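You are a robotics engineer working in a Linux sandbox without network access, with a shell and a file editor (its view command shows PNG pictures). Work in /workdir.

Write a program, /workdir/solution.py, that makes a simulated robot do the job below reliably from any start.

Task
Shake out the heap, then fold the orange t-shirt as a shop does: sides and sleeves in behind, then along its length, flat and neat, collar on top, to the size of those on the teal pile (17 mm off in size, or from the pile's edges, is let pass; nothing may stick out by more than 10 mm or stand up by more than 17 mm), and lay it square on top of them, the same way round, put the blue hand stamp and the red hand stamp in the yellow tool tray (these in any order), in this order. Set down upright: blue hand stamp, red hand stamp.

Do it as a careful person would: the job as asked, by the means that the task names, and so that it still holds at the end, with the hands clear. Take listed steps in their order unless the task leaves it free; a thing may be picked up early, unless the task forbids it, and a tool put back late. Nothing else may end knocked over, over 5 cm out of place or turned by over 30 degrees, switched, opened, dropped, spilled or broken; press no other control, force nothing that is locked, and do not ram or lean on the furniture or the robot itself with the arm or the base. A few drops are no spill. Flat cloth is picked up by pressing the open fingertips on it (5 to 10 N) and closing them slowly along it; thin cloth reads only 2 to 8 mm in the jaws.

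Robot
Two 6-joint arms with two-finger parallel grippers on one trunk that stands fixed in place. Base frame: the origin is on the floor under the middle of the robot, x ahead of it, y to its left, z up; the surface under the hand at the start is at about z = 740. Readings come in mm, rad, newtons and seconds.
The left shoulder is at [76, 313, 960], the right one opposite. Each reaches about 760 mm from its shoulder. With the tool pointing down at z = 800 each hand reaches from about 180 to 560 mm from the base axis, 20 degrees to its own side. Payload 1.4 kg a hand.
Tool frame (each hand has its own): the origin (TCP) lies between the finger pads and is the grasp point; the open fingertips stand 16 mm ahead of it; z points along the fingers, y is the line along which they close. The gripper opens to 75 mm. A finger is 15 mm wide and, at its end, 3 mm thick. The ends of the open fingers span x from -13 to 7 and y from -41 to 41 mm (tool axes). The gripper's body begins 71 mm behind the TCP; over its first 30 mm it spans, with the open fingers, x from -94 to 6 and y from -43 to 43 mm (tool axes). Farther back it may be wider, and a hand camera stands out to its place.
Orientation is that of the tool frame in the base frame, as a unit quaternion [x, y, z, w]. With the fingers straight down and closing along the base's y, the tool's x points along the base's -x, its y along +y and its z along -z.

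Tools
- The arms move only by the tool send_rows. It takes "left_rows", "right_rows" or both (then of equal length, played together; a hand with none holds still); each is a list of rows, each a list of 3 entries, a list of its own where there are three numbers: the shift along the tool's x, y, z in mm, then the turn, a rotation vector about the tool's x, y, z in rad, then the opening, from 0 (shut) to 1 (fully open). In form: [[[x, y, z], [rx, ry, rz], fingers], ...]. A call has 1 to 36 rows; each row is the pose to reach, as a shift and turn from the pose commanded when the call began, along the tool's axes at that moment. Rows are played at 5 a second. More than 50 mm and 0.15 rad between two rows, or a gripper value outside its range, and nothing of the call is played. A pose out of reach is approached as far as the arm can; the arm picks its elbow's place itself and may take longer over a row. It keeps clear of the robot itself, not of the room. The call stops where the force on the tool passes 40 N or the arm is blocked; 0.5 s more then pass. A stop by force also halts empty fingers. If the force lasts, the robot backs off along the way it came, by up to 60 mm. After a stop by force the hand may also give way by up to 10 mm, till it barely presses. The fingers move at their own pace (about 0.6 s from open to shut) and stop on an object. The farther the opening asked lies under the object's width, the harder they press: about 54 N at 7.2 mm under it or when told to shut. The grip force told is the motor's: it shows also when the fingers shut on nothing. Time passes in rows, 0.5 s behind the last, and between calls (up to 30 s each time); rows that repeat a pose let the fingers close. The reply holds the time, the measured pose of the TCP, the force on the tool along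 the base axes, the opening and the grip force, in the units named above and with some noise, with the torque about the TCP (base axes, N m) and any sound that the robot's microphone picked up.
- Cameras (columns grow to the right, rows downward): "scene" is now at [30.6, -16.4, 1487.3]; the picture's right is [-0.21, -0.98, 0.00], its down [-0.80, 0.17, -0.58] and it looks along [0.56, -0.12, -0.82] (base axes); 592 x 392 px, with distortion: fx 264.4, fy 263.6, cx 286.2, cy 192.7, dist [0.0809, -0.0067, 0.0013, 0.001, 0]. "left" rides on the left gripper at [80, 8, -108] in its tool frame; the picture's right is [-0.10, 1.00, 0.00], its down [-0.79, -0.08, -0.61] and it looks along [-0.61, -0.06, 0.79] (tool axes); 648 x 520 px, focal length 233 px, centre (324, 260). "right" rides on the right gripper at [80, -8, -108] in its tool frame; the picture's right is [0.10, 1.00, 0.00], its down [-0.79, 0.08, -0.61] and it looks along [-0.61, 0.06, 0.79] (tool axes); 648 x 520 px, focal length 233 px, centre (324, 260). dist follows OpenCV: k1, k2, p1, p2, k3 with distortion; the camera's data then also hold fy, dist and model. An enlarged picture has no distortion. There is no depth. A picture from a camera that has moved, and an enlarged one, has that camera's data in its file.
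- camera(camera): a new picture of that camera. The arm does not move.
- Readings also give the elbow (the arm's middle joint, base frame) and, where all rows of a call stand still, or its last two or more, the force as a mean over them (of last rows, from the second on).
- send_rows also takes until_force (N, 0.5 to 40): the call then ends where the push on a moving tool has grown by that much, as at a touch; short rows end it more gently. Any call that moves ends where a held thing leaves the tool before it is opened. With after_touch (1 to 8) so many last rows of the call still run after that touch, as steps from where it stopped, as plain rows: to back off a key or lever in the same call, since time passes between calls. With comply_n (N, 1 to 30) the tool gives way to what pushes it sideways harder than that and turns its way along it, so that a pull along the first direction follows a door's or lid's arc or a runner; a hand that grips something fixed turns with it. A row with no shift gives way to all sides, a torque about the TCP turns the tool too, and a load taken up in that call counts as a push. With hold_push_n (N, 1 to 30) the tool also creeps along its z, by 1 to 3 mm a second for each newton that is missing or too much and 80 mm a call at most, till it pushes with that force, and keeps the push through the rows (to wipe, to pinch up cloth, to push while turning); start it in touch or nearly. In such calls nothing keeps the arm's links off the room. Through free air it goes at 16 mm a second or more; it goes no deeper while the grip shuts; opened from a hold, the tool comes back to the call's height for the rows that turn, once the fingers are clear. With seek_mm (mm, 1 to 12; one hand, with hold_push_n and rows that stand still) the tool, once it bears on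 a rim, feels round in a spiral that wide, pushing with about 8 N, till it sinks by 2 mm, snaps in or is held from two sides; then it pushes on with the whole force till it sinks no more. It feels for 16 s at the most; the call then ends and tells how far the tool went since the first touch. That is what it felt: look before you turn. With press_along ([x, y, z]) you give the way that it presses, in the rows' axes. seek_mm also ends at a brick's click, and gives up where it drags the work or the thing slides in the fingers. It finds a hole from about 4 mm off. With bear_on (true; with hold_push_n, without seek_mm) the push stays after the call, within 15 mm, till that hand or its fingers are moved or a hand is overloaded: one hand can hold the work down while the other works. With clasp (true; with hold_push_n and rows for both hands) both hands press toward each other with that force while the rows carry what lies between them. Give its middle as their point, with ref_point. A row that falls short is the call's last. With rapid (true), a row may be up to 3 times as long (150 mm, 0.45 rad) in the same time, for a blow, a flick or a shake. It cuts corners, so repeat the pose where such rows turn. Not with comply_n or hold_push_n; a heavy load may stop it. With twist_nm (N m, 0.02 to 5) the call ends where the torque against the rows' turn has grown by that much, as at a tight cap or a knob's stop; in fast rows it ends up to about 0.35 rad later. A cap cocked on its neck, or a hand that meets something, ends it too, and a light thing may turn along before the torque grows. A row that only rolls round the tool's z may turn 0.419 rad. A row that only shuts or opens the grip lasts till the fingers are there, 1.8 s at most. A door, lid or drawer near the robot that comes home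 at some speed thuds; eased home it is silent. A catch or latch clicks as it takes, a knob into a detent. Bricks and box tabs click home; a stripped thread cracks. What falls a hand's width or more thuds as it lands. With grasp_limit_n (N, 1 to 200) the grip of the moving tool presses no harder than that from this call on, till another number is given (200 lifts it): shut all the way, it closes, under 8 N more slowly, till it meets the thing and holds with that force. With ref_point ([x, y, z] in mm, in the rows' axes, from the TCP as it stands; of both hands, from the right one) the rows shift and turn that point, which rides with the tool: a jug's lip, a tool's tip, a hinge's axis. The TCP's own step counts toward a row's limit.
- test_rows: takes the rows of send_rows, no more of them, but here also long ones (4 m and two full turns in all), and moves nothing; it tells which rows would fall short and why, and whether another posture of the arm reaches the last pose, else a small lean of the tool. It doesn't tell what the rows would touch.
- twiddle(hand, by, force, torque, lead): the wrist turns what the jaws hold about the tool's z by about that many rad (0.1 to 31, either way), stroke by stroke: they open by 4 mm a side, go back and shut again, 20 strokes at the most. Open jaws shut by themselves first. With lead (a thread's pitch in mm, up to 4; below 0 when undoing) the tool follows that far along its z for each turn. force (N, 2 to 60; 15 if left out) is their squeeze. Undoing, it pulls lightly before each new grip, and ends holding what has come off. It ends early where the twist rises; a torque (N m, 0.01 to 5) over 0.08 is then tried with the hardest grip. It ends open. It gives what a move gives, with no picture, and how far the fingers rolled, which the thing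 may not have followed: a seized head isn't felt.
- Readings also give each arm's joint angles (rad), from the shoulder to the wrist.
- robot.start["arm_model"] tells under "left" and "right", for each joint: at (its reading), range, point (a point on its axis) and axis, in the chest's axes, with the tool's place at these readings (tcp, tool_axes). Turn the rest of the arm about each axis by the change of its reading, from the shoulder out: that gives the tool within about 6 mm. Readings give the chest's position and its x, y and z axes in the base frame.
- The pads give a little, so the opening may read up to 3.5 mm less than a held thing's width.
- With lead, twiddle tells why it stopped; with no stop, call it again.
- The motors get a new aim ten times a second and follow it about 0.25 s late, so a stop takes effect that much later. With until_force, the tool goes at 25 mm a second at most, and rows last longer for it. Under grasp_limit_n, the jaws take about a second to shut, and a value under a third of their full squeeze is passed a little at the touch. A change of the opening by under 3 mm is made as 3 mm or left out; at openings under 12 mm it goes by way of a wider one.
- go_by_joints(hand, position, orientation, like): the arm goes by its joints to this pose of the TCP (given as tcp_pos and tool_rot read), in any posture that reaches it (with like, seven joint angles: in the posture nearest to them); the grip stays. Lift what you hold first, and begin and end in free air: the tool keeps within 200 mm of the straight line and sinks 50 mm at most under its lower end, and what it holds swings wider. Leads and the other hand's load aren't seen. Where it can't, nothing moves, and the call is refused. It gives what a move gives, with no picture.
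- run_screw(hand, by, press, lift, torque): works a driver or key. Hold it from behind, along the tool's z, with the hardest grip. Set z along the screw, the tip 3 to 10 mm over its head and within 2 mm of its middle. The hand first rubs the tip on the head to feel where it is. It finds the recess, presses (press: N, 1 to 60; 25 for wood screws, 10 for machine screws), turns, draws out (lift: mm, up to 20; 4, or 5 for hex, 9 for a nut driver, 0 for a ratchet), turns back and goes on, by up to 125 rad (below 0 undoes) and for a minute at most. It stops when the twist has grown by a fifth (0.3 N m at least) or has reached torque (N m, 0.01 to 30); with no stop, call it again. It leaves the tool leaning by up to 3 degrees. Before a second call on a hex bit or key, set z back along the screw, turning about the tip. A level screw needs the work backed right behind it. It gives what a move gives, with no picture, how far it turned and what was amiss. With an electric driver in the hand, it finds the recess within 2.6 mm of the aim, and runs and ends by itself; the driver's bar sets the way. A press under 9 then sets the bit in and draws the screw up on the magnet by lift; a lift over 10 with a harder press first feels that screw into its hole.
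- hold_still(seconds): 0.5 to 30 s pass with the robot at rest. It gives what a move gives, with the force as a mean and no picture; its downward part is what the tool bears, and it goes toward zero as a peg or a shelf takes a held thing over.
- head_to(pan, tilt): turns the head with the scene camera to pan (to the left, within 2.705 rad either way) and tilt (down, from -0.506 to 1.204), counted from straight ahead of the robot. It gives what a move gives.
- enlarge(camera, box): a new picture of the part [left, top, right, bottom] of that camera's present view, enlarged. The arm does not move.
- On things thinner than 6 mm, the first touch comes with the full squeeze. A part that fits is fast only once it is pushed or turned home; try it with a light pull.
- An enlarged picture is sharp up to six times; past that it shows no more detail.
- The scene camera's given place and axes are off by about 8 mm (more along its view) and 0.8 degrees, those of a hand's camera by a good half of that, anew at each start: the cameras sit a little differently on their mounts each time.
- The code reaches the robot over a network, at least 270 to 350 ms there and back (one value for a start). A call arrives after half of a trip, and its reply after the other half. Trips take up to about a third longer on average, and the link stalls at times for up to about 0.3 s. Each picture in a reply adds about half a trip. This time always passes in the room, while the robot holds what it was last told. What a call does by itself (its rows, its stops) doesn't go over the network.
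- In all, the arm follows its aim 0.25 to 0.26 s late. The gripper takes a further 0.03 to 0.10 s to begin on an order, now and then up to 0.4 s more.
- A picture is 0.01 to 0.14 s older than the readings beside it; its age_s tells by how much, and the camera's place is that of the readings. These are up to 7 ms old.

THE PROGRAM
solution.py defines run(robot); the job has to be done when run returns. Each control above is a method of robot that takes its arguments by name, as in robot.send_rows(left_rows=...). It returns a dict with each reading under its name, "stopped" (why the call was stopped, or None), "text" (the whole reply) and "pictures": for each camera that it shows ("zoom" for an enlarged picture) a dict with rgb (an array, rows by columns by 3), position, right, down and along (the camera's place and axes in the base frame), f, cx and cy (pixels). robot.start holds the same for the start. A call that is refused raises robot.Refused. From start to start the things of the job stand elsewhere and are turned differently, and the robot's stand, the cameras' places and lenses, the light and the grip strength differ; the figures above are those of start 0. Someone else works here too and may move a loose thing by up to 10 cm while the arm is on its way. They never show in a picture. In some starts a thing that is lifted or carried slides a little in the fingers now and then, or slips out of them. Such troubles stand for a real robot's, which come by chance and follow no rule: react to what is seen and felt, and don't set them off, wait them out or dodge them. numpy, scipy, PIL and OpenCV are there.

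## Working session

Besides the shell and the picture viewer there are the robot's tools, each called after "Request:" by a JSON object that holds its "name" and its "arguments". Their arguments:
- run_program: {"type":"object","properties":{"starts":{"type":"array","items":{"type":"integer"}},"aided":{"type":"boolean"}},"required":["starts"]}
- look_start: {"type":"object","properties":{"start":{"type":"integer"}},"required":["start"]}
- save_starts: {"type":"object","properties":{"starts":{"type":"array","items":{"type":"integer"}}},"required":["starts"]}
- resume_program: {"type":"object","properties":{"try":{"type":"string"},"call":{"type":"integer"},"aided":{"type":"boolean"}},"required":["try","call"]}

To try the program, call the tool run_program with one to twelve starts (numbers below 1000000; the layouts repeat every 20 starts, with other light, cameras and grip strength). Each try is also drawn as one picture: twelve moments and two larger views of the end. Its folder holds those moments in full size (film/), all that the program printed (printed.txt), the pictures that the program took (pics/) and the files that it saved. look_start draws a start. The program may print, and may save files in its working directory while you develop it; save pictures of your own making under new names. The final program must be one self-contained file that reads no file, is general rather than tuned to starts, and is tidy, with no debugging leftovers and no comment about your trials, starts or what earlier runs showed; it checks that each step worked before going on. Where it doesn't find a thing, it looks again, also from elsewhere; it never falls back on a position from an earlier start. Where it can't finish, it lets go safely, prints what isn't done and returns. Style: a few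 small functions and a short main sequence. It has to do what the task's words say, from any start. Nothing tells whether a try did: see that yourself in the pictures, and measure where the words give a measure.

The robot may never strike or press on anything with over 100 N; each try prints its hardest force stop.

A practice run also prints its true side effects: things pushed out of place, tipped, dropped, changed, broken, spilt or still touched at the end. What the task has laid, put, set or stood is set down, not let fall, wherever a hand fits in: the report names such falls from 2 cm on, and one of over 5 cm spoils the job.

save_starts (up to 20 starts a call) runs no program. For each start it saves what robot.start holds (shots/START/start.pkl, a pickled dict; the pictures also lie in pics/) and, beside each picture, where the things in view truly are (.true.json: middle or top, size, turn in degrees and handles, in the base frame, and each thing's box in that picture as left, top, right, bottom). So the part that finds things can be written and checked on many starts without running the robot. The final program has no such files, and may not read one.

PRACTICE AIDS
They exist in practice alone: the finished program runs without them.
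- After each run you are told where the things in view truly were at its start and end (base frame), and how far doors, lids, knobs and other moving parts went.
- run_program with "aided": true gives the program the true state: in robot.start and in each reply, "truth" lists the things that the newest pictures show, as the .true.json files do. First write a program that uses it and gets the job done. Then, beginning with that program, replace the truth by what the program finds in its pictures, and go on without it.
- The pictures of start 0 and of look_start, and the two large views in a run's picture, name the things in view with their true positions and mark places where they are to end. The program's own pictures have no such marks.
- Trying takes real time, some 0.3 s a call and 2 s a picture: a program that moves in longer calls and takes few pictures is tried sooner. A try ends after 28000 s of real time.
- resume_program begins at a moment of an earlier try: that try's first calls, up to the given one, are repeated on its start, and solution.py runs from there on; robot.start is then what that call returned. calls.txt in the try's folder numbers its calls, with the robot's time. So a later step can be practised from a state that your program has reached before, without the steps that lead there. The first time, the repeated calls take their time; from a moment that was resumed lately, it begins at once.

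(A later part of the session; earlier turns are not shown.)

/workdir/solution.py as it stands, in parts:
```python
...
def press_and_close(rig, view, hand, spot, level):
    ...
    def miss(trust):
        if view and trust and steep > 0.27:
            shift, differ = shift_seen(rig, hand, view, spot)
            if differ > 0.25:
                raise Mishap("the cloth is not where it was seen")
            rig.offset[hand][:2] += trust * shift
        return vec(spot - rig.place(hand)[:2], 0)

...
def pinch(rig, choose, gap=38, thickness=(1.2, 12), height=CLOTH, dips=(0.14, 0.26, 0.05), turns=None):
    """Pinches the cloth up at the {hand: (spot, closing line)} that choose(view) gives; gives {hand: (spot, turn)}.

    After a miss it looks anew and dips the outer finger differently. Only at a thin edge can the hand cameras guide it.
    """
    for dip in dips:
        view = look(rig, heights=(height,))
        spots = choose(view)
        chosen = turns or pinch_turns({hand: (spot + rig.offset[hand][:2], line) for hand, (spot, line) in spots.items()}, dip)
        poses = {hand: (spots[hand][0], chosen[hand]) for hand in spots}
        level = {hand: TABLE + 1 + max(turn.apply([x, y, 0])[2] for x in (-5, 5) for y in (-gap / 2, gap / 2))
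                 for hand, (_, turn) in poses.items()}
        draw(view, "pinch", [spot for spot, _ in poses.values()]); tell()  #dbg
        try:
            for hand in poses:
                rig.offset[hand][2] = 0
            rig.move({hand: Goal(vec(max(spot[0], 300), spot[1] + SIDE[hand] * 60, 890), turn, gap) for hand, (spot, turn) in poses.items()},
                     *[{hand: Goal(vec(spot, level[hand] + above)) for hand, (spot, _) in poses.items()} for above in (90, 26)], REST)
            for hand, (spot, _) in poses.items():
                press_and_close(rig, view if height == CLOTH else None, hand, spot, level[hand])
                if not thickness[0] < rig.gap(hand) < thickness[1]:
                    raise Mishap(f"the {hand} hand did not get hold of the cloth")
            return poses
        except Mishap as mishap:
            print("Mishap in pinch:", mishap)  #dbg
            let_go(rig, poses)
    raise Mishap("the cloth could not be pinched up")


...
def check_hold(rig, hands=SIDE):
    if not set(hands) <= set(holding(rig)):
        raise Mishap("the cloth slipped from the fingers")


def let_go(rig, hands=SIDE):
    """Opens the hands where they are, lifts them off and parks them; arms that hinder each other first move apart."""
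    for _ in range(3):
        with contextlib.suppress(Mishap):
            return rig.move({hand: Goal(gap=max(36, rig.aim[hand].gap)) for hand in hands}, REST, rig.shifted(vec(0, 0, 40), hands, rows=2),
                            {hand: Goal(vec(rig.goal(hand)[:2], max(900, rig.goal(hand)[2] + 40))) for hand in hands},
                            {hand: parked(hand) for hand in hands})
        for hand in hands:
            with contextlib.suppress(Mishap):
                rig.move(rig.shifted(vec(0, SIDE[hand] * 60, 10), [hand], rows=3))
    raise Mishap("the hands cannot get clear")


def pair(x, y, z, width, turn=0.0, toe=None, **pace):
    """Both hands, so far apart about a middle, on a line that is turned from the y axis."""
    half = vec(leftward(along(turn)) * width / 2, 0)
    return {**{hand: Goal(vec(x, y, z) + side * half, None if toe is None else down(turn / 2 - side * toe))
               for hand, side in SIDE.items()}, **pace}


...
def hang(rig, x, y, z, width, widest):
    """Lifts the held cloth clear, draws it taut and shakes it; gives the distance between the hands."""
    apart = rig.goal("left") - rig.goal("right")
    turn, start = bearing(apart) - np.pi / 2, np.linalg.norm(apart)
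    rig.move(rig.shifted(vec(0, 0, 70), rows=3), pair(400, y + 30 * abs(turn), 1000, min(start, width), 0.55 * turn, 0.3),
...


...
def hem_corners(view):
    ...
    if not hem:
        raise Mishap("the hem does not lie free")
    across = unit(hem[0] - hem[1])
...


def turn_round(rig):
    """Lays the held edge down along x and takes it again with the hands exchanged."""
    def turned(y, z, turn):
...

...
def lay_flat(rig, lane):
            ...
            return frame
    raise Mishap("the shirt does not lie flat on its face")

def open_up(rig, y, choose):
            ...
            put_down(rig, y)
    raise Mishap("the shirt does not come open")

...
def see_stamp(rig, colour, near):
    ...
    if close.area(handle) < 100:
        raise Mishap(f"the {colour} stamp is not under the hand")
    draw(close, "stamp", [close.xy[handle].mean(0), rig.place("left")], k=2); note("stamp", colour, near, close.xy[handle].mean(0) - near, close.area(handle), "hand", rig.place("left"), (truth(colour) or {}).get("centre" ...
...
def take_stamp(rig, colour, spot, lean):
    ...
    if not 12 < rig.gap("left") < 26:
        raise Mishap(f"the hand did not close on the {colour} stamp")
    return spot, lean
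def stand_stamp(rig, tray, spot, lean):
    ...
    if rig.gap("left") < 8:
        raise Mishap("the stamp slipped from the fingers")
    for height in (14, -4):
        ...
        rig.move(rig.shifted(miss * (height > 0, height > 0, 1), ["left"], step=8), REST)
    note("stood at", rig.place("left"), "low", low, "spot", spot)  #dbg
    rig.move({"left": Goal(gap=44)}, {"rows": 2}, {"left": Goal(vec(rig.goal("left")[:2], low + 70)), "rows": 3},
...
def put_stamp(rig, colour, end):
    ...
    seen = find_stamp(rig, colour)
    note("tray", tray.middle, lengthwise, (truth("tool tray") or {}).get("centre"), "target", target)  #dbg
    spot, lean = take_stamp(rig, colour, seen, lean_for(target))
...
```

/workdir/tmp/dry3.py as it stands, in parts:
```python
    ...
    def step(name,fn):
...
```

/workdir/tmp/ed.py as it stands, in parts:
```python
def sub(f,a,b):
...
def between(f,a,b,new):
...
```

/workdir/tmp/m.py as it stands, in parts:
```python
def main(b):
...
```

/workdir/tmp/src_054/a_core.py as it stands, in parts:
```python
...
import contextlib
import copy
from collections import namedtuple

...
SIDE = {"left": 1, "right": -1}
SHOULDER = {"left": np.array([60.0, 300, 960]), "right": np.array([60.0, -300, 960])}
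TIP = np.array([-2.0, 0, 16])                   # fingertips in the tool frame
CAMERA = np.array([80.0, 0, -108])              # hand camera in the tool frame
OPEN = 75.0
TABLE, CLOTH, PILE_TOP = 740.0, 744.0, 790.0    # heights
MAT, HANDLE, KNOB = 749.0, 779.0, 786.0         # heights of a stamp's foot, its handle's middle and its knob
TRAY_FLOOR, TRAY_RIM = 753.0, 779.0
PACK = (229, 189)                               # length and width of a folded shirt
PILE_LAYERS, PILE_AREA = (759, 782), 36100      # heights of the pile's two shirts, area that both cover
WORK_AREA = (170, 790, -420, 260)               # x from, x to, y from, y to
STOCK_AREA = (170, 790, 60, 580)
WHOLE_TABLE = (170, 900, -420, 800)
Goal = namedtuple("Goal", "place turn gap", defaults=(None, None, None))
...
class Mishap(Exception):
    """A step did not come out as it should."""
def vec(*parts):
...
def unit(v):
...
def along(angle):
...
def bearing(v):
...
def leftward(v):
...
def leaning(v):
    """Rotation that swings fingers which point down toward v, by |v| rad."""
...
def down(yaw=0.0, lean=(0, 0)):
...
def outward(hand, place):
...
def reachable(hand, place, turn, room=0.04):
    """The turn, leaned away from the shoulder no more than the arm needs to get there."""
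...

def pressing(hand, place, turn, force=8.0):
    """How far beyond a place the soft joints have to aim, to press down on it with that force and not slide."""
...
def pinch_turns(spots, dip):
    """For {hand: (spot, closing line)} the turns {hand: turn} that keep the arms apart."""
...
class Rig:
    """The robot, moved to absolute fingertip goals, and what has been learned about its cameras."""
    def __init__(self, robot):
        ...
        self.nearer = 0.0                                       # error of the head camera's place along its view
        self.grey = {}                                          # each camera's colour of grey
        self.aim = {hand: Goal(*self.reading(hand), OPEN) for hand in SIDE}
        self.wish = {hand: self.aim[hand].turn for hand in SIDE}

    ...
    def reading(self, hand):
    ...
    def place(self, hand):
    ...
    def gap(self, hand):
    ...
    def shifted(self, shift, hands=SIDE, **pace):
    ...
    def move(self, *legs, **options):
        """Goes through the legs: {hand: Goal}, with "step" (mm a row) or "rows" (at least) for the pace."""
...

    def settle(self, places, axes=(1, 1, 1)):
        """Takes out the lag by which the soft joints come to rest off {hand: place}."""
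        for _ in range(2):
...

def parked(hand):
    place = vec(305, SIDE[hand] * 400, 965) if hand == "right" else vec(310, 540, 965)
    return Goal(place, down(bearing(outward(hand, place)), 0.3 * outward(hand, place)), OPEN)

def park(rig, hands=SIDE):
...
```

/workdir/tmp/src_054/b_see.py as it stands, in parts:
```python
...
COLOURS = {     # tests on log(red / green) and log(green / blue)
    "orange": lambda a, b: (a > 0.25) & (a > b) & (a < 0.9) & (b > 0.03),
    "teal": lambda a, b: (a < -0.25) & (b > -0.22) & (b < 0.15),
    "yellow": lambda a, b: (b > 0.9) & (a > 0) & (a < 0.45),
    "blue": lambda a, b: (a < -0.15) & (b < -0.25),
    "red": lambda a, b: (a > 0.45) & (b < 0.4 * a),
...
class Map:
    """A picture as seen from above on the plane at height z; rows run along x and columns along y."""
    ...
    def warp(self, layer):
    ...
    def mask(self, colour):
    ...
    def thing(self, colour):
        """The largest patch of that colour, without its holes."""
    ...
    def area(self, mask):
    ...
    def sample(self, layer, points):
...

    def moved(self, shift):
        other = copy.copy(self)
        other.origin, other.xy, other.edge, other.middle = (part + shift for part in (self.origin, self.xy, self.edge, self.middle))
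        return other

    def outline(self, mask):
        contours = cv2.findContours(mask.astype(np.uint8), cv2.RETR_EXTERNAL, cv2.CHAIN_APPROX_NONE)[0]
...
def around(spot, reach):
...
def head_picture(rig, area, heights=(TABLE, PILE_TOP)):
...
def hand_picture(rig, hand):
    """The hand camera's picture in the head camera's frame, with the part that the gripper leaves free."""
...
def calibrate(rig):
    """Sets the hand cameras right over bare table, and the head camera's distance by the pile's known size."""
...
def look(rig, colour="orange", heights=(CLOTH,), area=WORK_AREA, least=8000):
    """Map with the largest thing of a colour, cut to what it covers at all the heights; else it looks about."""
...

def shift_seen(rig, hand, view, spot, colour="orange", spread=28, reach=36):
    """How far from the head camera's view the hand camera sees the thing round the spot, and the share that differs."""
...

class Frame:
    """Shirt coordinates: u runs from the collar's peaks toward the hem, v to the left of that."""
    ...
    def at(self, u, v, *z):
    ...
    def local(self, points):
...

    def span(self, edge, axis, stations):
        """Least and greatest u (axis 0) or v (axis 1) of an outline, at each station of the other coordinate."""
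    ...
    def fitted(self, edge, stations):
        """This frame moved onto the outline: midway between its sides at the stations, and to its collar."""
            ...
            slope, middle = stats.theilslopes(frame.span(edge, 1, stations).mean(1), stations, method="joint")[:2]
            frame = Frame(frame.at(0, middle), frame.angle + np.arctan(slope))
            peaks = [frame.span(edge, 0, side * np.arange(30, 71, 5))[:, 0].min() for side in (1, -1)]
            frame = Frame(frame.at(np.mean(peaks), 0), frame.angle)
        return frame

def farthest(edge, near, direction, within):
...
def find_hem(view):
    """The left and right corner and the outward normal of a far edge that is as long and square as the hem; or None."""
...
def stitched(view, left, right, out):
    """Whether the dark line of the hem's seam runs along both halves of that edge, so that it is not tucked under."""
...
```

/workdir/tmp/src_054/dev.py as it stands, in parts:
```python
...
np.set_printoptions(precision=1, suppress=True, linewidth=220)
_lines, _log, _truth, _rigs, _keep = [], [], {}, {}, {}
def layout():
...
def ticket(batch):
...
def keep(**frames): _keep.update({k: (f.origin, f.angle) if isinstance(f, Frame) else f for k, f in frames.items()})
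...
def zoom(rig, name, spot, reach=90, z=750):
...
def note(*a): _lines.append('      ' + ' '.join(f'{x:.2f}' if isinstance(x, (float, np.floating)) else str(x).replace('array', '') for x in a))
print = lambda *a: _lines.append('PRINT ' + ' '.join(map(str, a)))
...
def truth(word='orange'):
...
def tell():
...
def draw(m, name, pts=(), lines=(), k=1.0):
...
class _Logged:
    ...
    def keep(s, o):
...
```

```bash
cd /workdir && cat > tmp/e55.py <<'E'
exec(open('/workdir/tmp/ed.py').read())
# ---- core
sub('a_core.py','''PACK = (229, 189)                               # length and width of a folded shirt
''','''PACK, TRAY = (229, 189), (170, 130)             # length and width of a folded shirt and of the tray
''')
sub('a_core.py','''        self.grey = {}                                          # each camera's colour of grey
''','''        self.grey = {}                                          # each camera's colour of grey
        self.misses = dict.fromkeys(SIDE, 0)                    # pinches that caught nothing
''')
between('a_core.py','\n    def settle(','\n\ndef parked','')
sub('a_core.py','def pressing(hand, place, turn, force=8.0):','def pressing(hand, place, turn, force):')
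# ---- see
between('b_see.py','    def moved(self, shift):','    def outline','')
sub('a_core.py','import copy\n','')
between('b_see.py','def shift_seen','class Frame','''def shift_seen(rig, hand, view, spot, spread=28, reach=36):
    """How far from the head camera's view the hand camera sees the shirt round the spot, and the share that differs."""
    close = Map(hand_picture(rig, hand), around(spot, 2 * spread + reach), CLOTH)
    border = int(reach / Map.CELL)
    cells = close.xy[border:-border, border:-border]
    weight = np.exp(-((cells - spot)**2).sum(-1) / (2 * spread**2)).astype(np.float32)
    known = close.seen.astype(np.float32)
    agree = cv2.matchTemplate((2 * close.mask("orange").astype(np.float32) - 1) * known,
                              (2 * view.sample(view.shape, cells) - 1) * weight, cv2.TM_CCORR)
    total = cv2.matchTemplate(known, weight, cv2.TM_CCORR)
    differ = np.where(total > 0.3 * weight.sum(), 0.5 - 0.5 * agree / np.maximum(total, 1), 1)
    shifts = (np.moveaxis(np.indices(differ.shape), 0, -1) - border) * Map.CELL
    best = np.unravel_index((differ + 0.03 * (shifts**2).sum(-1) / reach**2).argmin(), differ.shape)
    note("register", hand, shifts[best], "differ", f"{differ[best]:.3f}", "offset", rig.offset[hand], "hand off spot", rig.place(hand)[:2] - spot - shifts[best])  #dbg
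    draw(close, "reg" + hand[0], [spot + shifts[best], rig.place(hand)], [view.edge + shifts[best]], 2)  #dbg
    return shifts[best], differ[best]


def white_print(view):
    """What shows of the badge and the lettering on the shirt's front, in the rows from the cloth's near edge on."""
    redness, band = view.warp(view.tint[0]), np.abs(view.xy[..., 1] - view.middle[1]) < 90
    white = band & (redness < 0.7 * np.median(redness[view.shape])) & (view.light > np.median(view.light[view.shape]) + 0.2)
    rows = np.flatnonzero((view.shape & band).any(1))
    return white[rows[0]:rows[-1]]


def lettering_up(view):
    """Whether the long line of lettering shows beyond the badge, as on a front whose top edge is turned under."""
    white = white_print(view)
    rows = np.flatnonzero(white.sum(1) > 4)
    note("lettering", len(rows) and (white[rows[rows > rows[-1] - 20]].any(0).sum() * Map.CELL, rows[-1] * Map.CELL))  #dbg
    return len(rows) > 0 and rows[-1] * Map.CELL > 45 and white[rows[rows > rows[-1] - 20]].any(0).sum() * Map.CELL > 75


''')
sub('b_see.py','''    def span(self, edge, axis, stations):''','''    def moved(self, u, v, angle=0.0, pivot=0.0):
        """This frame shifted along its own axes and turned about the point u = pivot of its middle line."""
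        return Frame(self.at(pivot + u, v) - pivot * along(self.angle + angle), self.angle + angle)

    def span(self, edge, axis, stations):''')
sub('b_see.py','''            frame = Frame(frame.at(0, middle), frame.angle + np.arctan(slope))
            peaks = [frame.span(edge, 0, side * np.arange(30, 71, 5))[:, 0].min() for side in (1, -1)]
            frame = Frame(frame.at(np.mean(peaks), 0), frame.angle)
''','''            frame = frame.moved(0, middle, np.arctan(slope))
            frame = frame.moved(np.mean([frame.span(edge, 0, side * np.arange(30, 71, 5))[:, 0].min() for side in (1, -1)]), 0)
''')
E
python3 tmp/e55.py
cat > src/c_shake.py <<'E'
# ---------------------------------------------------------------- handling cloth

# A kind of pinch: the jaws' opening, the least gap that means a catch, the heights of the cloth's edge, the press in N,
# how far (rad) the outer finger dips, whether the hand camera can guide it, what the cloth lies on and where to look.
Pinch = namedtuple("Pinch", "gap least heights force dip guided floor area", defaults=(TABLE, WORK_AREA))
AT_EDGE = Pinch(38, 1.2, (CLOTH,), 8, 0.14, True)
AT_SHOULDERS = Pinch(56, 2.0, (CLOTH + 5,), 4, 0.1, True)
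AT_PACK = Pinch(56, 3.5, (CLOTH, CLOTH + 22), 8, 0.16, False)
ANYWHERE = Pinch(56, 1.2, (CLOTH + 10,), 8, 0.0, False, TABLE, WHOLE_TABLE)
OTHER_DIPS = (0, -0.1, 0.11, -0.19)


def press_and_close(rig, view, hand, spot, level, kind):
    """Presses the open fingertips on the spot, guided by the hand's camera where it can see, and closes them slowly."""
    steep = rig.aim[hand].turn.apply(unit(CAMERA - TIP))[2]

    def miss(trust):
        if kind.guided and trust and steep > 0.27:
            shift, differ = shift_seen(rig, hand, view, spot)
            if differ > 0.25:
                raise Mishap("the cloth is not where it was seen")
            rig.offset[hand][:2] += trust * shift
        return vec(spot - rig.place(hand)[:2], 0)

    sink, rise, error = pressing(hand, vec(spot, level), rig.aim[hand].turn, kind.force), [], miss(steep > 0.6)
    touch = vec(rig.goal(hand)[:2], level)
    for trust in (1, 0.7, 0.6):
        touch += error * (0.8 if rise else 1)
        rig.move(*rise, {hand: Goal(touch + (0, 0, 24))}, {hand: Goal(touch + (0, 0, 9))},
                 {hand: Goal(touch + sink), "step": 5}, REST)
        rig.offset[hand][2] = np.clip(rig.reading(hand)[0][2] - level, -14, 14)
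        error = miss(trust)
        touch = vec((rig.goal(hand) - sink)[:2], level)
        if np.linalg.norm(error) < 6 or not kind.guided:
            break
        rise = [{hand: Goal(touch + (0, 0, 28))}]
    closing = [{hand: Goal(touch + sink - (0, 0, 1 - gap / 30), gap=gap)} for gap in np.arange(kind.gap - 7, 12, -7)]
    rig.move({hand: Goal(touch + sink), "step": 5}, *closing, {hand: Goal(gap=0)}, REST, {hand: Goal(touch)})
    note("pinched", hand, "miss", error[:2], "z", rig.place(hand)[2], "gap", rig.gap(hand), "offset", rig.offset[hand], "view", steep, "knack", rig.misses[hand])  #dbg


def hovering(rig, hand, spot, line, turn, kind):
    """The hand's goal just over a spot, with another dip for each pinch that it has missed, and the height of touch."""
    jaw = unit(turn.apply([0, 1, 0])[:2])
    turn = leaning(-OTHER_DIPS[rig.misses[hand] % len(OTHER_DIPS)] * jaw * np.sign(jaw @ line)) * turn
    level = kind.floor + 1 + max(turn.apply([x, y, 0])[2] for x in (-5, 5) for y in (-kind.gap / 2, kind.gap / 2))
    return Goal(vec(spot, level + 26), turn, kind.gap), level


def pinch_with(rig, view, hand, spot, line, turn, kind):
    for again in (False, True):
        goal, level = hovering(rig, hand, spot, line, turn, kind)
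        if again:
            rig.move({hand: Goal(gap=kind.gap)}, rig.shifted(vec(0, 0, 40), [hand], rows=2), {hand: goal}, REST)
        press_and_close(rig, view, hand, spot, level, kind)
        if kind.least < rig.gap(hand) < 20:
            return
        rig.misses[hand] += 1
    raise Mishap(f"the {hand} hand did not get hold of the cloth")


def pinch(rig, choose, kind=AT_EDGE, turns=None):
    """Pinches the cloth up at the {hand: (spot, line toward its edge)} that choose(view) gives; looks anew after misses."""
    for _ in range(3):
        view = look(rig, heights=kind.heights, area=kind.area)
        spots = choose(view)
        chosen = turns or pinch_turns({hand: (spot + rig.offset[hand][:2], line) for hand, (spot, line) in spots.items()}, kind.dip)
        goals = {hand: hovering(rig, hand, *spots[hand], chosen[hand], kind)[0] for hand in spots}
        draw(view, "pinch", [spot for spot, _ in spots.values()]); tell()  #dbg
        try:
            for hand in spots:
                rig.offset[hand][2] = 0
            rig.move({hand: goal._replace(place=np.maximum(goal.place, (300, -999, 0)) + (0, SIDE[hand] * 60, 120)) for hand, goal in goals.items()},
                     {hand: Goal(goal.place + (0, 0, 64)) for hand, goal in goals.items()}, goals, REST)
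            for hand in spots:
                pinch_with(rig, view, hand, *spots[hand], chosen[hand], kind)
            return
        except Mishap as mishap:
            print("Mishap in pinch:", mishap)  #dbg
            let_go(rig, spots)
    raise Mishap("the cloth could not be pinched up")


def holding(rig):
    return [hand for hand in SIDE if rig.aim[hand].gap == 0 and rig.gap(hand) > 0.5]


def check_hold(rig, hands=SIDE):
    if not set(hands) <= set(holding(rig)):
        raise Mishap("the cloth slipped from the fingers")


def let_go(rig, hands=SIDE):
    """Opens the hands where they are, lifts them off and parks them; arms that hinder each other first move apart."""
    for _ in range(3):
        with contextlib.suppress(Mishap):
            return rig.move({hand: Goal(gap=max(36, rig.aim[hand].gap)) for hand in hands}, REST, rig.shifted(vec(0, 0, 40), hands, rows=2),
                            {hand: Goal(vec(rig.goal(hand)[:2], max(900, rig.goal(hand)[2] + 40))) for hand in hands},
                            {hand: parked(hand) for hand in hands})
        for hand in hands:
            with contextlib.suppress(Mishap):
                rig.move(rig.shifted(vec(0, SIDE[hand] * 60, 10), [hand], rows=3))
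    raise Mishap("the hands cannot get clear")


# ---------------------------------------------------------------- shaking out

def pair(x, y, z, width, turn=0.0, toe=None, **pace):
    """Both hands, so far apart about a middle, on a line that is turned from the y axis."""
    half = vec(leftward(along(turn)) * width / 2, 0)
    return {**{hand: Goal(vec(x, y, z) + side * half, None if toe is None else down(turn / 2 - side * toe))
               for hand, side in SIDE.items()}, **pace}


def left_turned(leg, turn):
    return {**leg, "left": Goal(leg["left"].place, turn)}


def shake(rig, x, y, z, width):
    rig.move(*[pair(x + swing, y, z, width, step=140) for swing in (60, -60, 60, -60, 60, -60, 0)], {"rows": 3}, rapid=True)
    check_hold(rig)


def hang(rig, x, y, z, width, widest):
    """Lifts the held cloth clear, draws it taut and shakes it; gives the distance between the hands."""
    apart = rig.goal("left") - rig.goal("right")
    turn, start = bearing(apart) - np.pi / 2, np.linalg.norm(apart)
    rig.move(rig.shifted(vec(0, 0, 70), rows=3), pair(400, y + 30 * abs(turn), 1000, min(start, width), 0.55 * turn, 0.3),
             pair(x, y, z, width, toe=0.25))
    check_hold(rig)
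    while width < widest:
        width += 30
        rig.move(pair(x, y, z, width), REST)
        pull = sum(side * (rig.goal(hand) - rig.place(hand))[1] for hand, side in SIDE.items())
        if pull > 17:
            width -= pull - 10
            break
    shake(rig, x, y, z, width)
    return width


def lay_down(rig, y, width):
    """Draws the hanging cloth down flat, its lower edge farthest from the robot and in the head camera's sight."""
    rig.move(pair(620, y, 1140, width), pair(545, y, 1030, width, step=140), pair(340, y, 845, width, step=100),
             left_turned(pair(270, y, 770, width, toe=0.7), down(-0.7, (0, -0.4))), rapid=True)


def put_down(rig, y):
    """After a mishap: lays cloth that still hangs from a hand on the table, and parks the hands."""
    if any(rig.place(hand)[2] > 880 for hand in holding(rig)):
        y -= 110 * sum(SIDE[hand] for hand in holding(rig))
        with contextlib.suppress(Mishap):
            rig.move({hand: Goal(vec(np.maximum(rig.goal(hand)[:2], (330, -999)), 1100)) for hand in SIDE}, pair(400, y, 1170, 300, toe=0.25))
            lay_down(rig, y, 300)
    let_go(rig)


def outermost(view, directions):
    """For {hand: direction} the spots just inside the outline's farthest point in that direction that the hand reaches."""
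    def within_reach(hand):
        return view.edge[(np.linalg.norm(view.edge - SHOULDER[hand][:2], axis=1) < 645) & (view.edge[:, 0] > 205)]

    return {hand: (farthest(within_reach(hand), view.middle, out, 999) - 11 * out, out) for hand, out in directions.items()}


def heap_ends(view):
    apart = np.linalg.norm(view.edge[:, None] - view.edge[None], axis=-1)
    ends = sorted(view.edge[list(np.unravel_index(apart.argmax(), apart.shape))], key=lambda end: -end @ vec(0.3, 1))
    return outermost(view, {hand: side * unit(ends[0] - ends[1]) for hand, side in SIDE.items()})


def sleeve_tips(view):
    return outermost(view, {hand: unit(vec(-0.2, side)) for hand, side in SIDE.items()})


def hem_corners(view):
    hem = find_hem(view)
    if not hem:
        raise Mishap("the hem does not lie free")
    across = unit(hem[0] - hem[1])
    return {hand: (corner - 9 * side * across - 9 * hem[2], unit(side * across + 0.3 * hem[2]))
            for (hand, side), corner in zip(SIDE.items(), hem)}


def fetch(rig, y, pile):
    """The nearer hand takes the cloth by its middle, wherever it lies, and lays it out across the lane."""
    def middle(view):
        return view.xy.reshape(-1, 2)[ndimage.distance_transform_edt(view.shape).argmax()]

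    spot = middle(look(rig, area=WHOLE_TABLE))
    hand, side = ("left", 1) if spot[1] > 0 else ("right", -1)
    on_pile = (np.abs(pile.local(spot) - (PACK[0] / 2, 0)) < np.add(PACK, 50) / 2).all()
    kind = ANYWHERE._replace(floor=PILE_TOP, heights=(PILE_TOP + 15,)) if on_pile else ANYWHERE
    pinch(rig, lambda view: {hand: (middle(view), leftward(outward(hand, spot)))}, kind)
    rig.move(rig.shifted(vec(0, 0, 70), [hand], rows=3), {hand: Goal(vec(max(spot[0], 330), spot[1], 1170), down())},
             *[{hand: Goal(vec(380, y + side * v, z))} for v, z in ((-130, 1170), (-110, 1050), (110, 775))])
    let_go(rig)


def turn_round(rig):
    """Lays the held edge down along x and takes it again with the hands exchanged."""
    def turned(y, z, turn):
        return left_turned(pair(422, y, z, 290, turn, 0.3), down(-0.5 * turn, (0, -0.5)))

    def ends(view):
        outs = {hand: unit(vec(side, 0.7)) for hand, side in SIDE.items()}
        return {hand: (farthest(view.edge, left_at[hand], out, 70) - 12 * out, out) for hand, out in outs.items()}

    rig.move(rig.shifted(vec(30, 0, 70), rows=3), pair(420, -130, 1120, 340, 0.0, 0.3), {"rows": 3}, turned(-160, 1080, 0.8),
             turned(-170, 940, 1.2), turned(-95, 830, 1.5), turned(-10, 775, 1.57), turned(0, 760, 1.57))
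    left_at = {"left": rig.place("right")[:2], "right": rig.place("left")[:2]}
    let_go(rig)
    pinch(rig, ends)


def open_up(rig, y, turned):
    """Shakes the held shirt and lays it down, from hold to hold, till it lies on its face with the hem free."""
    tucked = 0
    for _ in range(9):
        lay_down(rig, y, hang(rig, 400, y, 1170, 340, 460))
        view = look(rig)
        draw(view, "laid"); tell()  #dbg
        hem = find_hem(view)
        if hem and not turned and lettering_up(view):
            turn_round(rig)
            turned = True
        elif hem and stitched(view, *hem):
            return let_go(rig)
        elif hem and tucked < 2:
            tucked += 1
        else:
            hand = "left" if farthest(view.edge, view.middle, vec(1, 0), 999)[1] > y else "right"
            let_go(rig, [hand])
            pinch(rig, lambda view: outermost(view, {hand: unit(vec(1, 0.4 * SIDE[hand]))}))
            tucked, turned = 0, False
    raise Mishap("the shirt does not come open")


def lay_flat(rig, lane):
    """Takes the shirt up by its hem and swings it down, collar first, till it lies open; gives its frame, None if face up."""
    def over(u, z, **pace):
        return pair(*lane.at(u, 0), z, 300, lane.angle, **pace)

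    pinch(rig, hem_corners)
    hang(rig, 340, lane.at(170, 0)[1], 1250, 240, 300)
    lane = lane.moved(-np.mean([rig.offset[hand][0] for hand in SIDE]), 0)
    for attempt in range(3):
        if attempt:
            rig.move(over(380, 830), over(200, 1100), over(100, 1250))
            shake(rig, *lane.at(100, 0), 1250, 300)
        rig.move(over(170, 1240), {"rows": 2}, over(-20, 1200, step=100), over(95, 1060, step=110),
                 over(380, 810, step=110), over(418, 758), rapid=True)
        check_hold(rig)
        view = look(rig)
        frame = lane.fitted(view.edge, np.arange(220, 361, 20))
        width = np.median(np.diff(frame.span(view.edge, 1, np.arange(220, 361, 20))))
        length = np.mean([frame.local(rig.place(hand)[:2])[0] for hand in SIDE])
        reach = frame.local(view.edge)[:, 1]
        draw(view, "flat", [frame.at(0, 0), frame.at(436, 0), rig.place("left"), rig.place("right")]); tell(); note("flat", frame.origin, frame.angle, "lane", lane.origin, lane.angle, "width", width, "length", length, "sleeves", reach.max(), reach.min(), "area", view.area(view.shape), "white", view.area(white_print(view)))  #dbg
        if view.area(white_print(view)) > 800:
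            return None
        if 310 < width < 340 and length > 405 and min(reach.max(), -reach.min()) > (185 if attempt else 215):
            return frame
    raise Mishap("the shirt does not lie flat")


def lane_beside(pile):
    """The frame in which the shirt is to lie flat: its sleeves between pile and table's edge, its hem within reach."""
    y = np.clip(pile.at(PACK[0] / 2, 0)[1] - 375, -140, -45)
    angle = min(0.3, np.arctan2(-15 - y, 316))
    return Frame(vec(250, y - 104 * np.sin(angle)), angle)


def shake_out(rig, lane):
    """Takes the held shirt to lying flat on its face in the lane, with the hands on its hem; gives its frame."""
    for turned in (False, True):
        if turned:
            let_go(rig)
            pinch(rig, sleeve_tips)
            turn_round(rig)
        open_up(rig, lane.at(104, 0)[1] - 15, turned)
        frame = lay_flat(rig, lane)
        if frame:
            return frame
    raise Mishap("the shirt keeps lying face up")


E
cat > src/d_fold.py <<'E'
# ---------------------------------------------------------------- folding

def turn_over(rig, hand, end, lean):
    """Carries the pinched edge over to the end, so that the cloth behind it rolls over, and lets go of it there."""
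    spot, turn = rig.place(hand)[:2], rig.wish[hand]
    inward, rise = unit(end - spot), min(80, 0.5 * np.linalg.norm(end - spot))
    arc = [{hand: Goal(vec(spot + (end - spot) * (1 - np.cos(angle)) / 2,
                           743 + rise * np.sin(angle) + 12 * angle / np.pi + 8 * (angle < 1.6)),
                       leaning(lean * inward * -angle / np.pi) * turn), "step": 35} for angle in np.pi * np.arange(1, 7) / 6]
    rig.move(*arc, REST)
    note("turned", hand, spot, "to", end, "miss", rig.place(hand) - vec(end, 755))  #dbg
    check_hold(rig, [hand])
    last = rig.goal(hand)
    rig.move({hand: Goal(gap=28)}, {hand: Goal(last + vec(20 * inward, 6)), "rows": 3},
             {hand: Goal(last + vec(20 * inward, 110), turn)}, {hand: parked(hand)})


def fold_sleeve(rig, frame, hand):
    """Turns one sleeve, and the side below it, over onto the back."""
    side = SIDE[hand]
    out = side * frame.axes[1]

    def cuff(view):
        tip = farthest(view.edge, frame.at(104, side * 220), unit(out - 0.25 * frame.axes[0]), 90)
        if VARIANT["cuff"]:  #dbg
            u = frame.local(tip)[0] + VARIANT["cuff"]; tip = frame.at(u, frame.span(view.edge, 1, [u])[0, int(side > 0)]); return {hand: (tip - 10 * out, unit(out + 0.3 * frame.axes[0]))}  #dbg
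        return {hand: (tip - 12 * out, out)}

    pinch(rig, cuff)
    spot, normal = rig.place(hand)[:2], unit(out + 0.072 * frame.axes[0])
    note("sleeve", hand, frame.local(spot))  #dbg
    turn_over(rig, hand, spot - 2 * normal * ((spot - frame.at(94, side * 100)) @ normal), 0.5)


def fold_sides(rig, frame):
    """Turns in the hem's corners, which the hands still hold, and then the sleeves; gives the strip's frame."""
    for hand, side in SIDE.items():
        turn_over(rig, hand, frame.at(392, side * 20), 0.2)
    zoom(rig, "z_corners", frame.at(220, 0), 250)  #dbg
    for hand in SIDE:
        fold_sleeve(rig, frame, hand)
    view = look(rig, heights=AT_SHOULDERS.heights)
    frame = frame.fitted(view.edge, np.arange(60, 341, 20))
    sides = frame.span(view.edge, 1, np.arange(50, 391, 20))
    draw(view, "strip", [frame.at(0, 0), frame.at(436, 0)]); tell(); note("strip", frame.origin, frame.angle, "\n", sides.T.round(0)); zoom(rig, "z_strip", frame.at(220, 0), 250)  #dbg
    if np.abs(sides).max() > 125:
        raise Mishap("a side of the shirt did not stay folded in")
    return frame


def shoulder_turn(hand, angle, tip, lean=0.5):
    """Jaws that close along the shirt and lean in from its sides, so that the two hands have room."""
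    yaw = angle - SIDE[hand] * np.pi / 2
    return down(yaw, lean * along(yaw) + tip * along(angle))


def at_shoulders(frame, u, z, tip, left_lean=0.5, **pace):
    return {"left": Goal(frame.at(u, 75, z), shoulder_turn("left", frame.angle, tip, left_lean)),
            "right": Goal(frame.at(u, -75, z), shoulder_turn("right", frame.angle, tip)), **pace}


def smooth_and_leave(rig, sweep):
    """Opens the jaws a little, strokes the pinched ridge out along {hand: sweep} and parks the hands."""
    rig.move({hand: Goal(gap=26) for hand in SIDE}, {**{hand: Goal(rig.goal(hand) + vec(sweep[hand], 0)) for hand in SIDE}, "rows": 4},
             {hand: Goal(rig.goal(hand) + vec(1.1 * sweep[hand], 0) + (0, side * 26, 140)) for hand, side in SIDE.items()},
             {hand: parked(hand) for hand in SIDE})


def fold_length(rig, frame):
    """Lifts the strip by its shoulders, which draws the hem nearer, and lays the collar half over; gives the pack's frame."""
    def shoulders(view):
        nonlocal frame
        frame = frame.fitted(view.edge, np.arange(60, 341, 20))
        return {hand: (frame.at(34, side * 68), -frame.axes[0]) for hand, side in SIDE.items()}

    pinch(rig, shoulders, AT_SHOULDERS, {hand: shoulder_turn(hand, frame.angle, AT_SHOULDERS.dip) for hand in SIDE})
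    rig.move(*[at_shoulders(frame, *stage) for stage in ((40, 790, 0.1), (30, 870, 0.15, 0.7), (-25, 910, 0.1, 1.0))], REST)
    check_hold(rig)
    view = look(rig, heights=AT_SHOULDERS.heights)
    hem = np.median(frame.span(view.edge, 0, np.arange(-30, 31, 15))[:, 1])
    drift = frame.span(view.edge, 1, hem - vec(45, 60, 75)).mean()
    draw(view, "raised", [frame.at(hem, drift)]); tell(); note("raised hem", hem, "drift", drift); zoom(rig, "z_raised", frame.at(130, 0), 200)  #dbg
    frame, end = frame.moved(0, 0, drift / hem), hem - 3
    rig.move(at_shoulders(frame, -10, 900, 0.1))
    rig.move(*[at_shoulders(frame, *stage, step=140) for stage in ((end - 140, 900, 0), (end - 45, 840, -0.3), (end, 776, -0.55))],
             REST, rapid=True)
    check_hold(rig)
    note("fold end", end, [(frame.local(rig.place(hand)[:2]), round(rig.place(hand)[2])) for hand in SIDE]); zoom(rig, "z_over", frame.at(hem - 80, 0), 160)  #dbg
    smooth_and_leave(rig, dict.fromkeys(SIDE, 45 * frame.axes[0]))
    return frame.moved(end + 52, 0, np.pi)


# ---------------------------------------------------------------- laying it on the pile

def find_pile(rig):
    """The frame of the pile's top shirt, whose collar points away from the robot."""
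    view = look(rig, "teal", PILE_LAYERS, STOCK_AREA)
    frame = Frame(view.middle + (PACK[0] / 2, 0), np.pi).fitted(view.edge, np.arange(50, 191, 10))
    frame = frame.moved(-7, 3, 0.015)       # the lower shirt shows at two of the top one's edges
    draw(view, "pile", [frame.at(0, 0), frame.at(229, 0)], [view.edge]); note("pile", frame.at(114.5, 0), frame.angle - np.pi, truth("teal") and (truth("teal")["centre"], truth("teal")["yaw"]))  #dbg
    return frame


def measure_pack(view, frame):
    """The frame of the folded shirt that lies about there, and its length and width."""
    frame = frame.fitted(view.edge, np.arange(70, 191, 10))
    length = np.median(frame.span(view.edge, 0, np.arange(-60, 61, 15))[:, 1])
    draw(view, "pack", [frame.at(0, 0), frame.at(length, 0)], [view.edge], k=1.5); note("pack", frame.origin, frame.angle, "length", length, frame.span(view.edge, 0, np.arange(-70, 71, 14)).T.round(0), "\n", frame.span(view.edge, 1, np.arange(40, 191, 15)).T.round(0))  #dbg
    return frame, length, np.median(np.diff(frame.span(view.edge, 1, np.arange(70, 191, 10))))


def holding_pack(frame, u, z, tip=0.0, **pace):
    """Both hands on the sides of the pack, whose collar points away from the robot."""
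    angle = frame.angle - np.pi
    return {**{hand: Goal(frame.at(u, -side * 73, z), down(angle, tip * along(angle) - 0.2 * side * leftward(along(angle))))
               for hand, side in SIDE.items()}, **pace}


def lift_pack(rig, frame):
    """Pinches all layers below the shoulders and lifts the pack, its front to the robot; gives its length and width."""
    size = None

    def sides(view):
        nonlocal frame, size
        frame, *size = measure_pack(view, frame)
        left, right = np.median(frame.span(view.edge, 1, PACK_GRIP + vec(-10, 0, 10)), 0)
        return {"left": (frame.at(PACK_GRIP, left + 20), -frame.axes[1]), "right": (frame.at(PACK_GRIP, right - 20), frame.axes[1])}

    pinch(rig, sides, AT_PACK)
    rig.move(*[holding_pack(frame, u, z) for u, z in ((PACK_GRIP + 4, 790), (105, 850), (165, 915), (200, 970), (150, 1030))])
    check_hold(rig)
    return size


def off_square(rig, pile, length, width):
    """How the pack lies off the pile, by its fold and its left side: along, across and turned."""
    view = look(rig, heights=(PILE_TOP + 5, PILE_TOP + 26), area=around(pile.at(PACK[0] / 2, 0), 180))
    us, vs = np.arange(120, 196, 8), np.arange(-60, 61, 12)
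    side, fold = pile.span(view.edge, 1, us)[:, 0], pile.span(view.edge, 0, vs)[:, 1]
    turned = (stats.theilslopes(side, us)[0] - 2 * stats.theilslopes(fold, vs)[0]) / 3
    draw(view, "land", [pile.at(u, v) for u in (0, 229) for v in (-94, 94)] + [rig.place(h) for h in SIDE], [view.edge], k=2); tell(); note("land:", np.median(fold) - (PACK[0] + length) / 2, np.median(side) + width / 2, "turned", turned, "side", side.round(0), "fold", fold.round(0), [(pile.local(rig.place(hand)[:2]), round(rig.place(hand)[2])) for hand in SIDE])  #dbg
    return np.median(fold) - (PACK[0] + length) / 2, np.median(side) + width / 2, turned


def lay_on_pile(rig, pile, length, width):
    """Sets the fold down at the pile's near edge and lays the pack over toward the far one, again till it lies square."""
    grip = (PACK[0] - length) / 2 + PACK_GRIP + 8
    path = ((228, 975), (224, 950), (165, 912, 0.1), (grip + 28, 850, 0.25), (grip, 806, 0.3))
    frame = pile
    rig.move(holding_pack(frame, 140, 1030, step=35), holding_pack(frame, 215, 1020))
    for attempt in range(4):
        rig.move(holding_pack(frame, *path[0]), REST)
        rig.move(*[holding_pack(frame, *stage, step=25) for stage in path[1:]], REST)
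        check_hold(rig)
        u, v, turned = off_square(rig, pile, length, width)
        if attempt == 3 or max(abs(u), abs(v), 100 * abs(turned)) < 5 + attempt:
            break
        rig.move(*[holding_pack(frame, *stage, step=30) for stage in path[-2::-1]])
        frame = frame.moved(-0.9 * u, -0.9 * v, -0.8 * np.clip(turned, -0.15, 0.15), 160)
    smooth_and_leave(rig, {hand: -24 * side * pile.axes[1] for hand, side in SIDE.items()})


def check_on_pile(rig, pile):
    view = look(rig, heights=(PILE_TOP + 5, PILE_TOP + 26), area=around(pile.at(PACK[0] / 2, 0), 180))
    points = pile.local(view.edge)
    draw(view, "final", [pile.at(u, v) for u in (0, 229) for v in (-94, 94)], [view.edge], k=2); tell(); note("final", points.min(0), points.max(0), pile.span(view.edge, 0, np.arange(-70, 71, 14)).T.round(0), "\n", pile.span(view.edge, 1, np.arange(40, 191, 15)).T.round(0)); zoom(rig, "z_final", pile.at(115, 0), 150, 790)  #dbg
    if np.abs(vec(points.min(0), points.max(0)) - (0, -PACK[1] / 2, PACK[0], PACK[1] / 2)).max() > 40:
        raise Mishap("the shirt does not lie square on the pile")


E
cat > src/e_stamps.py <<'E'
# ---------------------------------------------------------------- the stamps

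def stamp_turn(spot, lean, roll):
    out = outward("left", spot)
    return down(bearing(out) + roll, lean * out)


def lean_for(spots, roll):
    """How far the left hand has to lean to reach stamps at all these spots."""
    turns = [reachable("left", vec(spot, KNOB + 20), stamp_turn(spot, 0, roll), 0.06) for spot in spots]
    return max(np.arccos(min(1, -turn.apply([0, 0, 1])[2])) for turn in turns)


def on_knob(spot, grip, above=0.0):
    """The left hand, with its grip's lean and roll, so far above the knob of a stamp that stands at the spot."""
    turn = stamp_turn(spot, *grip)
    return Goal(vec(spot, KNOB + above) + turn.apply([0, 0, TIP[2]]), turn)


def come_down(rig, goal, lag, start=24):
    """Brings the left hand to the goal from straight above, so that it lags alike each time; gives that lag."""
    rig.move({"left": goal._replace(place=goal.place + lag + (0, 0, start)), "step": 30}, {"left": Goal(goal.place + lag), "step": 9}, REST)
    return rig.goal("left") - rig.place("left")


def see_stamp(rig, colour, near):
    """Where the hand camera sees the stamp, and the points of other things that stand round it."""
    close = Map(hand_picture(rig, "left"), around(near, 150), HANDLE)
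    handle = close.thing(colour)
    if close.area(handle) < 100:
        raise Mishap(f"the {colour} stamp is not under the hand")
    others = np.any([close.mask(other) for other in COLOURS if other not in (colour, "orange")], 0) & close.seen
    others = ndimage.binary_opening(others & ~ndimage.binary_dilation(handle, iterations=4), np.ones((4, 4)))
    draw(close, "stamp", [close.xy[handle].mean(0), rig.place("left")], k=2); note("stamp", colour, near, close.xy[handle].mean(0) - near, close.area(handle), "hand", rig.place("left"), (truth(colour) or {}).get("centre"))  #dbg
    return close.xy[handle].mean(0), close.xy[others]


def free_roll(spot, others):
    """The least roll at which the open fingers come down round the stamp clear of the other things."""
    def crowding(roll):
        u, v = Frame(spot, bearing(outward("left", spot)) + roll).local(others).T
        return (np.hypot(u, np.maximum(np.abs(v) - 30, 0)) < 15).sum() + 8 * abs(roll)

    return min(np.arange(-1.6, 1.7, 0.4), key=crowding)


def take_stamp(rig, colour, spot, target):
    """Follows the stamp with the hand camera, feels for its height and grips its knob; gives its place and the grip."""
    rig.offset["left"][:], roll, lag = 0, 0.0, np.zeros(3)
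    rig.move({"left": on_knob(spot, (lean_for([spot, target], 0), 0), 130)._replace(gap=60)})
    for _ in range(4):
        grip = lean_for([spot, target], roll), roll
        lag = come_down(rig, on_knob(spot, grip, 48), lag)
        last, (spot, others) = spot, see_stamp(rig, colour, spot)
        roll = roll or round(free_roll(spot, others), 1)
        if np.linalg.norm(spot - last) < 15 and roll == grip[1]:
            break
    beside = vec((on_knob(spot, grip).place + lag)[:2], MAT + 2 + 30 * abs(stamp_turn(spot, *grip).apply([0, 1, 0])[2]))
    rig.move({"left": Goal(beside + (0, 0, 60))}, {"left": Goal(beside + (0, 0, 12)), "step": 16},
             {"left": Goal(beside + pressing("left", beside, stamp_turn(spot, *grip), 5)), "step": 5}, REST)
    rig.offset["left"][2] = np.clip(rig.reading("left")[0][2] - beside[2], -14, 14)
    note("felt", rig.offset["left"][2], "grip", grip)  #dbg
    for _ in range(3):
        lag = come_down(rig, on_knob(spot, grip), lag)
        spot = see_stamp(rig, colour, spot)[0]
        if np.abs(on_knob(spot, grip).place - rig.place("left")).max() < 4:
            break
    note("closing", on_knob(spot, grip).place - rig.place("left"))  #dbg
    rig.move({"left": Goal(gap=34)}, {"left": Goal(gap=0)}, {"rows": 2})
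    note("gripped", rig.gap("left"))  #dbg
    if not 12 < rig.gap("left") < 26:
        raise Mishap(f"the hand did not close on the {colour} stamp")
    return spot, grip


def fit_tray(picture, near):
    """The frame, with u along its length, in which the tray's outline best covers the yellow at its foot and rim."""
    foot, rim = (Map(picture, around(near, 240), z) for z in (MAT, TRAY_RIM))
    vote = ((2 * (foot.thing("yellow") & rim.thing("yellow")) - 1) * (foot.seen & rim.seen)).astype(np.float32)
    cells, best = (np.moveaxis(np.indices((145, 145)), 0, -1) - 72) * Map.CELL, (0, None)
    for angle in np.arange(-1.5, 1.6, 0.06):
        inside = (np.abs(Frame(0, angle).local(cells)) < np.divide(TRAY, 2) - 3).all(-1)
        _, score, _, (column, row) = cv2.minMaxLoc(cv2.matchTemplate(vote, inside.astype(np.float32), cv2.TM_CCORR))
        best = max(best, (score / inside.sum(), Frame(rim.xy[row + 72, column + 72], angle)), key=lambda found: found[0])
    if best[0] < 0.08:
        raise Mishap("the tray is not where it was seen")
    note("tray", best[1].origin, best[1].angle, "score", best[0], (truth("tool tray") or {}).get("centre"))  #dbg
    return best[1]


def find_tray(rig):
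    view = look(rig, "yellow", (MAT, TRAY_RIM), STOCK_AREA)
    return fit_tray(view.picture, view.middle)


def find_stamp(rig, colour):
    return look(rig, colour, (HANDLE,), STOCK_AREA, 150).middle


def stand_stamp(rig, grip, target, u, height):
    """Carries the held stamp low over the rim, finds the tray with the hand camera and lowers the stamp till it stands."""
    standing = rig.place("left")[2] - on_knob(target, grip).place[2] + TRAY_FLOOR - MAT
    lag = rig.goal("left") - rig.place("left")
    rig.move(rig.shifted(vec(0, 0, height + 8), ["left"], rows=3), REST)
    lag[2] = (rig.goal("left") - rig.place("left"))[2]
    for _ in range(3):
        rig.move({"left": on_knob(target, grip, standing + height + lag[2]), "step": 30}, REST)
        last, target = target, fit_tray(hand_picture(rig, "left"), target).at(u, 0)
        if np.linalg.norm(target - last) < 20:
            break
    if rig.gap("left") < 8:
        raise Mishap("the stamp slipped from the fingers")
    lag = come_down(rig, on_knob(target, grip, standing + 14), rig.goal("left") - rig.place("left"), height - 14)
    come_down(rig, on_knob(target, grip, standing - 4), lag * (0.7, 0.7, 1), 16)
    note("stood at", rig.place("left") - on_knob(target, grip, standing).place)  #dbg
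    rig.move({"left": Goal(gap=44)}, {"rows": 2}, rig.shifted(vec(0, 0, 70), ["left"], rows=3),
             rig.shifted(vec(0, 0, 150), ["left"]), {"left": parked("left")})


def in_tray(tray, spot):
    return (np.abs(tray.local(spot)) < np.divide(TRAY, 2) - 10).all()


def put_stamp(rig, colour, other, u):
    """Stands one stamp in the tray, at u along it, carrying it higher where the other one is in the way."""
    target, neighbour = find_tray(rig).at(u, 0), find_stamp(rig, other)
    spot, grip = take_stamp(rig, colour, find_stamp(rig, colour), target)
    in_the_way = np.linalg.norm(np.linspace(spot, target, 30) - neighbour, axis=1).min() < 38
    stand_stamp(rig, grip, target, u, 56 if in_the_way else 38)
    note("stamp now", find_tray(rig).local(find_stamp(rig, colour)))  #dbg
    if not in_tray(find_tray(rig), find_stamp(rig, colour)):
        raise Mishap(f"the {colour} stamp does not stand in the tray")


E
cat > src/f_main.py <<'E'
# ---------------------------------------------------------------- the job

def fold_and_stack(rig, lane):
    frame = shake_out(rig, lane)
    keep(frame=frame)  #dbg
    frame = fold_sides(rig, frame)
    keep(frame=frame); EXTRA(rig, "strip", frame)  #dbg
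    frame = fold_length(rig, frame)
    pile = find_pile(rig)
    keep(frame=frame, pile=pile); zoom(rig, "z_pack", frame.at(115, 0), 150); tell()  #dbg
    lay_on_pile(rig, pile, *lift_pack(rig, frame))
    check_on_pile(rig, pile)
    EXTRA(rig, "final", pile)  #dbg


def do_shirt(rig):
    """Does the shirt; after a mishap it is put down, taken up anew and shaken out again."""
    pile = find_pile(rig)
    lane = lane_beside(pile)
    y = lane.at(104, 0)[1]
    keep(pile=pile, lane=lane)  #dbg
    for attempt in range(5):
        try:
            try:
                if look(rig, area=WHOLE_TABLE).middle[1] > y + 170:
                    raise Mishap("the shirt lies outside the lane")
                pinch(rig, sleeve_tips if attempt else heap_ends)
            except Mishap:
                fetch(rig, y, pile)
                pinch(rig, heap_ends)
            return fold_and_stack(rig, lane)
        except Mishap as mishap:
            print("Starting the shirt again:", mishap)
            put_down(rig, y)
    raise Mishap("the shirt is not folded and on the pile")


def do_stamp(rig, colour, other, u):
    for _ in range(3):
        try:
            return put_stamp(rig, colour, other, u)
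        except Mishap as mishap:
            print("Starting the stamp again:", mishap)
            let_go(rig, ["left"])
    raise Mishap(f"the {colour} stamp does not stand in the tray")


def run(robot):
    rig = Rig(robot)
    calibrate(rig)
    note("VARIANT", VARIANT, truth("teal") and layout())  #dbg
    for step, *arguments in ((do_shirt,), (do_stamp, "red", "blue", 18), (do_stamp, "blue", "red", -42)):
        try:
            step(rig, *arguments)
        except Mishap as mishap:
            print("Not done:", mishap)
E
python3 - <<'E'
exec(open('/workdir/tmp/ed.py').read())
sub('a_core.py','''PILE_LAYERS,''','''PACK_GRIP = 76                                  # from its collar to where it is carried
PILE_LAYERS,''')
sub('dev.py',"""            return o
        return call""","""                if o.get('time', 0) > CAP[0]: CAP[0] = 1e9; raise TimeoutError('cap')
            return o
        return call""")
sub('dev.py',"_lines, _log, _truth","CAP = globals().get('CAP', [1e9]); VARIANT = globals().get('VARIANT', {}); EXTRA = globals().get('EXTRA', lambda *a: None)\n_lines, _log, _truth")
E
cat > exp/e5.py <<'E'
CAP = [560]; VARIANT = {}; main = run
def top(rig, name):
    head_picture(rig, WORK_AREA if name.startswith('strip') else STOCK_AREA); t = truth(); note('TOP', name, t and t['top_z'], t and t['centre'][2])
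def pat(rig, hand, frame, spots, floor):
    rig.offset[hand][2] = 0; legs = []
    for u, v in spots:
        p = frame.at(u, v, floor); turn = reachable(hand, p, down(bearing(outward(hand, p))), 0.08)
        legs += [{hand: Goal(p + (0, 0, 60), turn, 40)}, {hand: Goal(p + pressing(hand, p, turn, 3)), 'step': 14}, REST, {hand: Goal(p + (0, 0, 60))}]
    rig.move({hand: Goal(legs[0][hand].place + (0, 0, 70), legs[0][hand].turn, 40)}, *legs, {hand: Goal(p + (0, 0, 130))}, {hand: parked(hand)})
def peek(rig, frame, z, name):
    for v in (-40, 40):
        rig.move({'left': Goal(frame.at(150, v, z), down(frame.angle - np.pi), OPEN)}, REST)
        cv2.imwrite(f'{len(_log):03d}_{name}.png', hand_picture(rig, 'left')['rgb'][..., ::-1])
    park(rig, ['left'])
def EXTRA(rig, stage, frame):
    if stage == 'strip':
        top(rig, 'strip')
        if VARIANT['pat']: pat(rig, 'right', frame, [(110, 35), (110, -35), (160, 0)], TABLE + 8); top(rig, 'strip patted')
    else:
        top(rig, 'final'); peek(rig, frame, 930, 'peek')
        pat(rig, 'left', frame, [(76, 66), (76, -66), (125, 0), (30, 0)], PILE_TOP + 14); top(rig, 'final patted'); zoom(rig, 'z_patted', frame.at(115, 0), 150, 790)
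def experiment(robot):
    k = ticket(55); VARIANT.update(cuff=(0, 38)[k % 2], pat=k // 2 % 2)
    main(robot)
E
python3 build.py exp/e5.py && python3 -m pyflakes solution.py 2>&1 | head
```

```text
python3.13: No module named pyflakes
```

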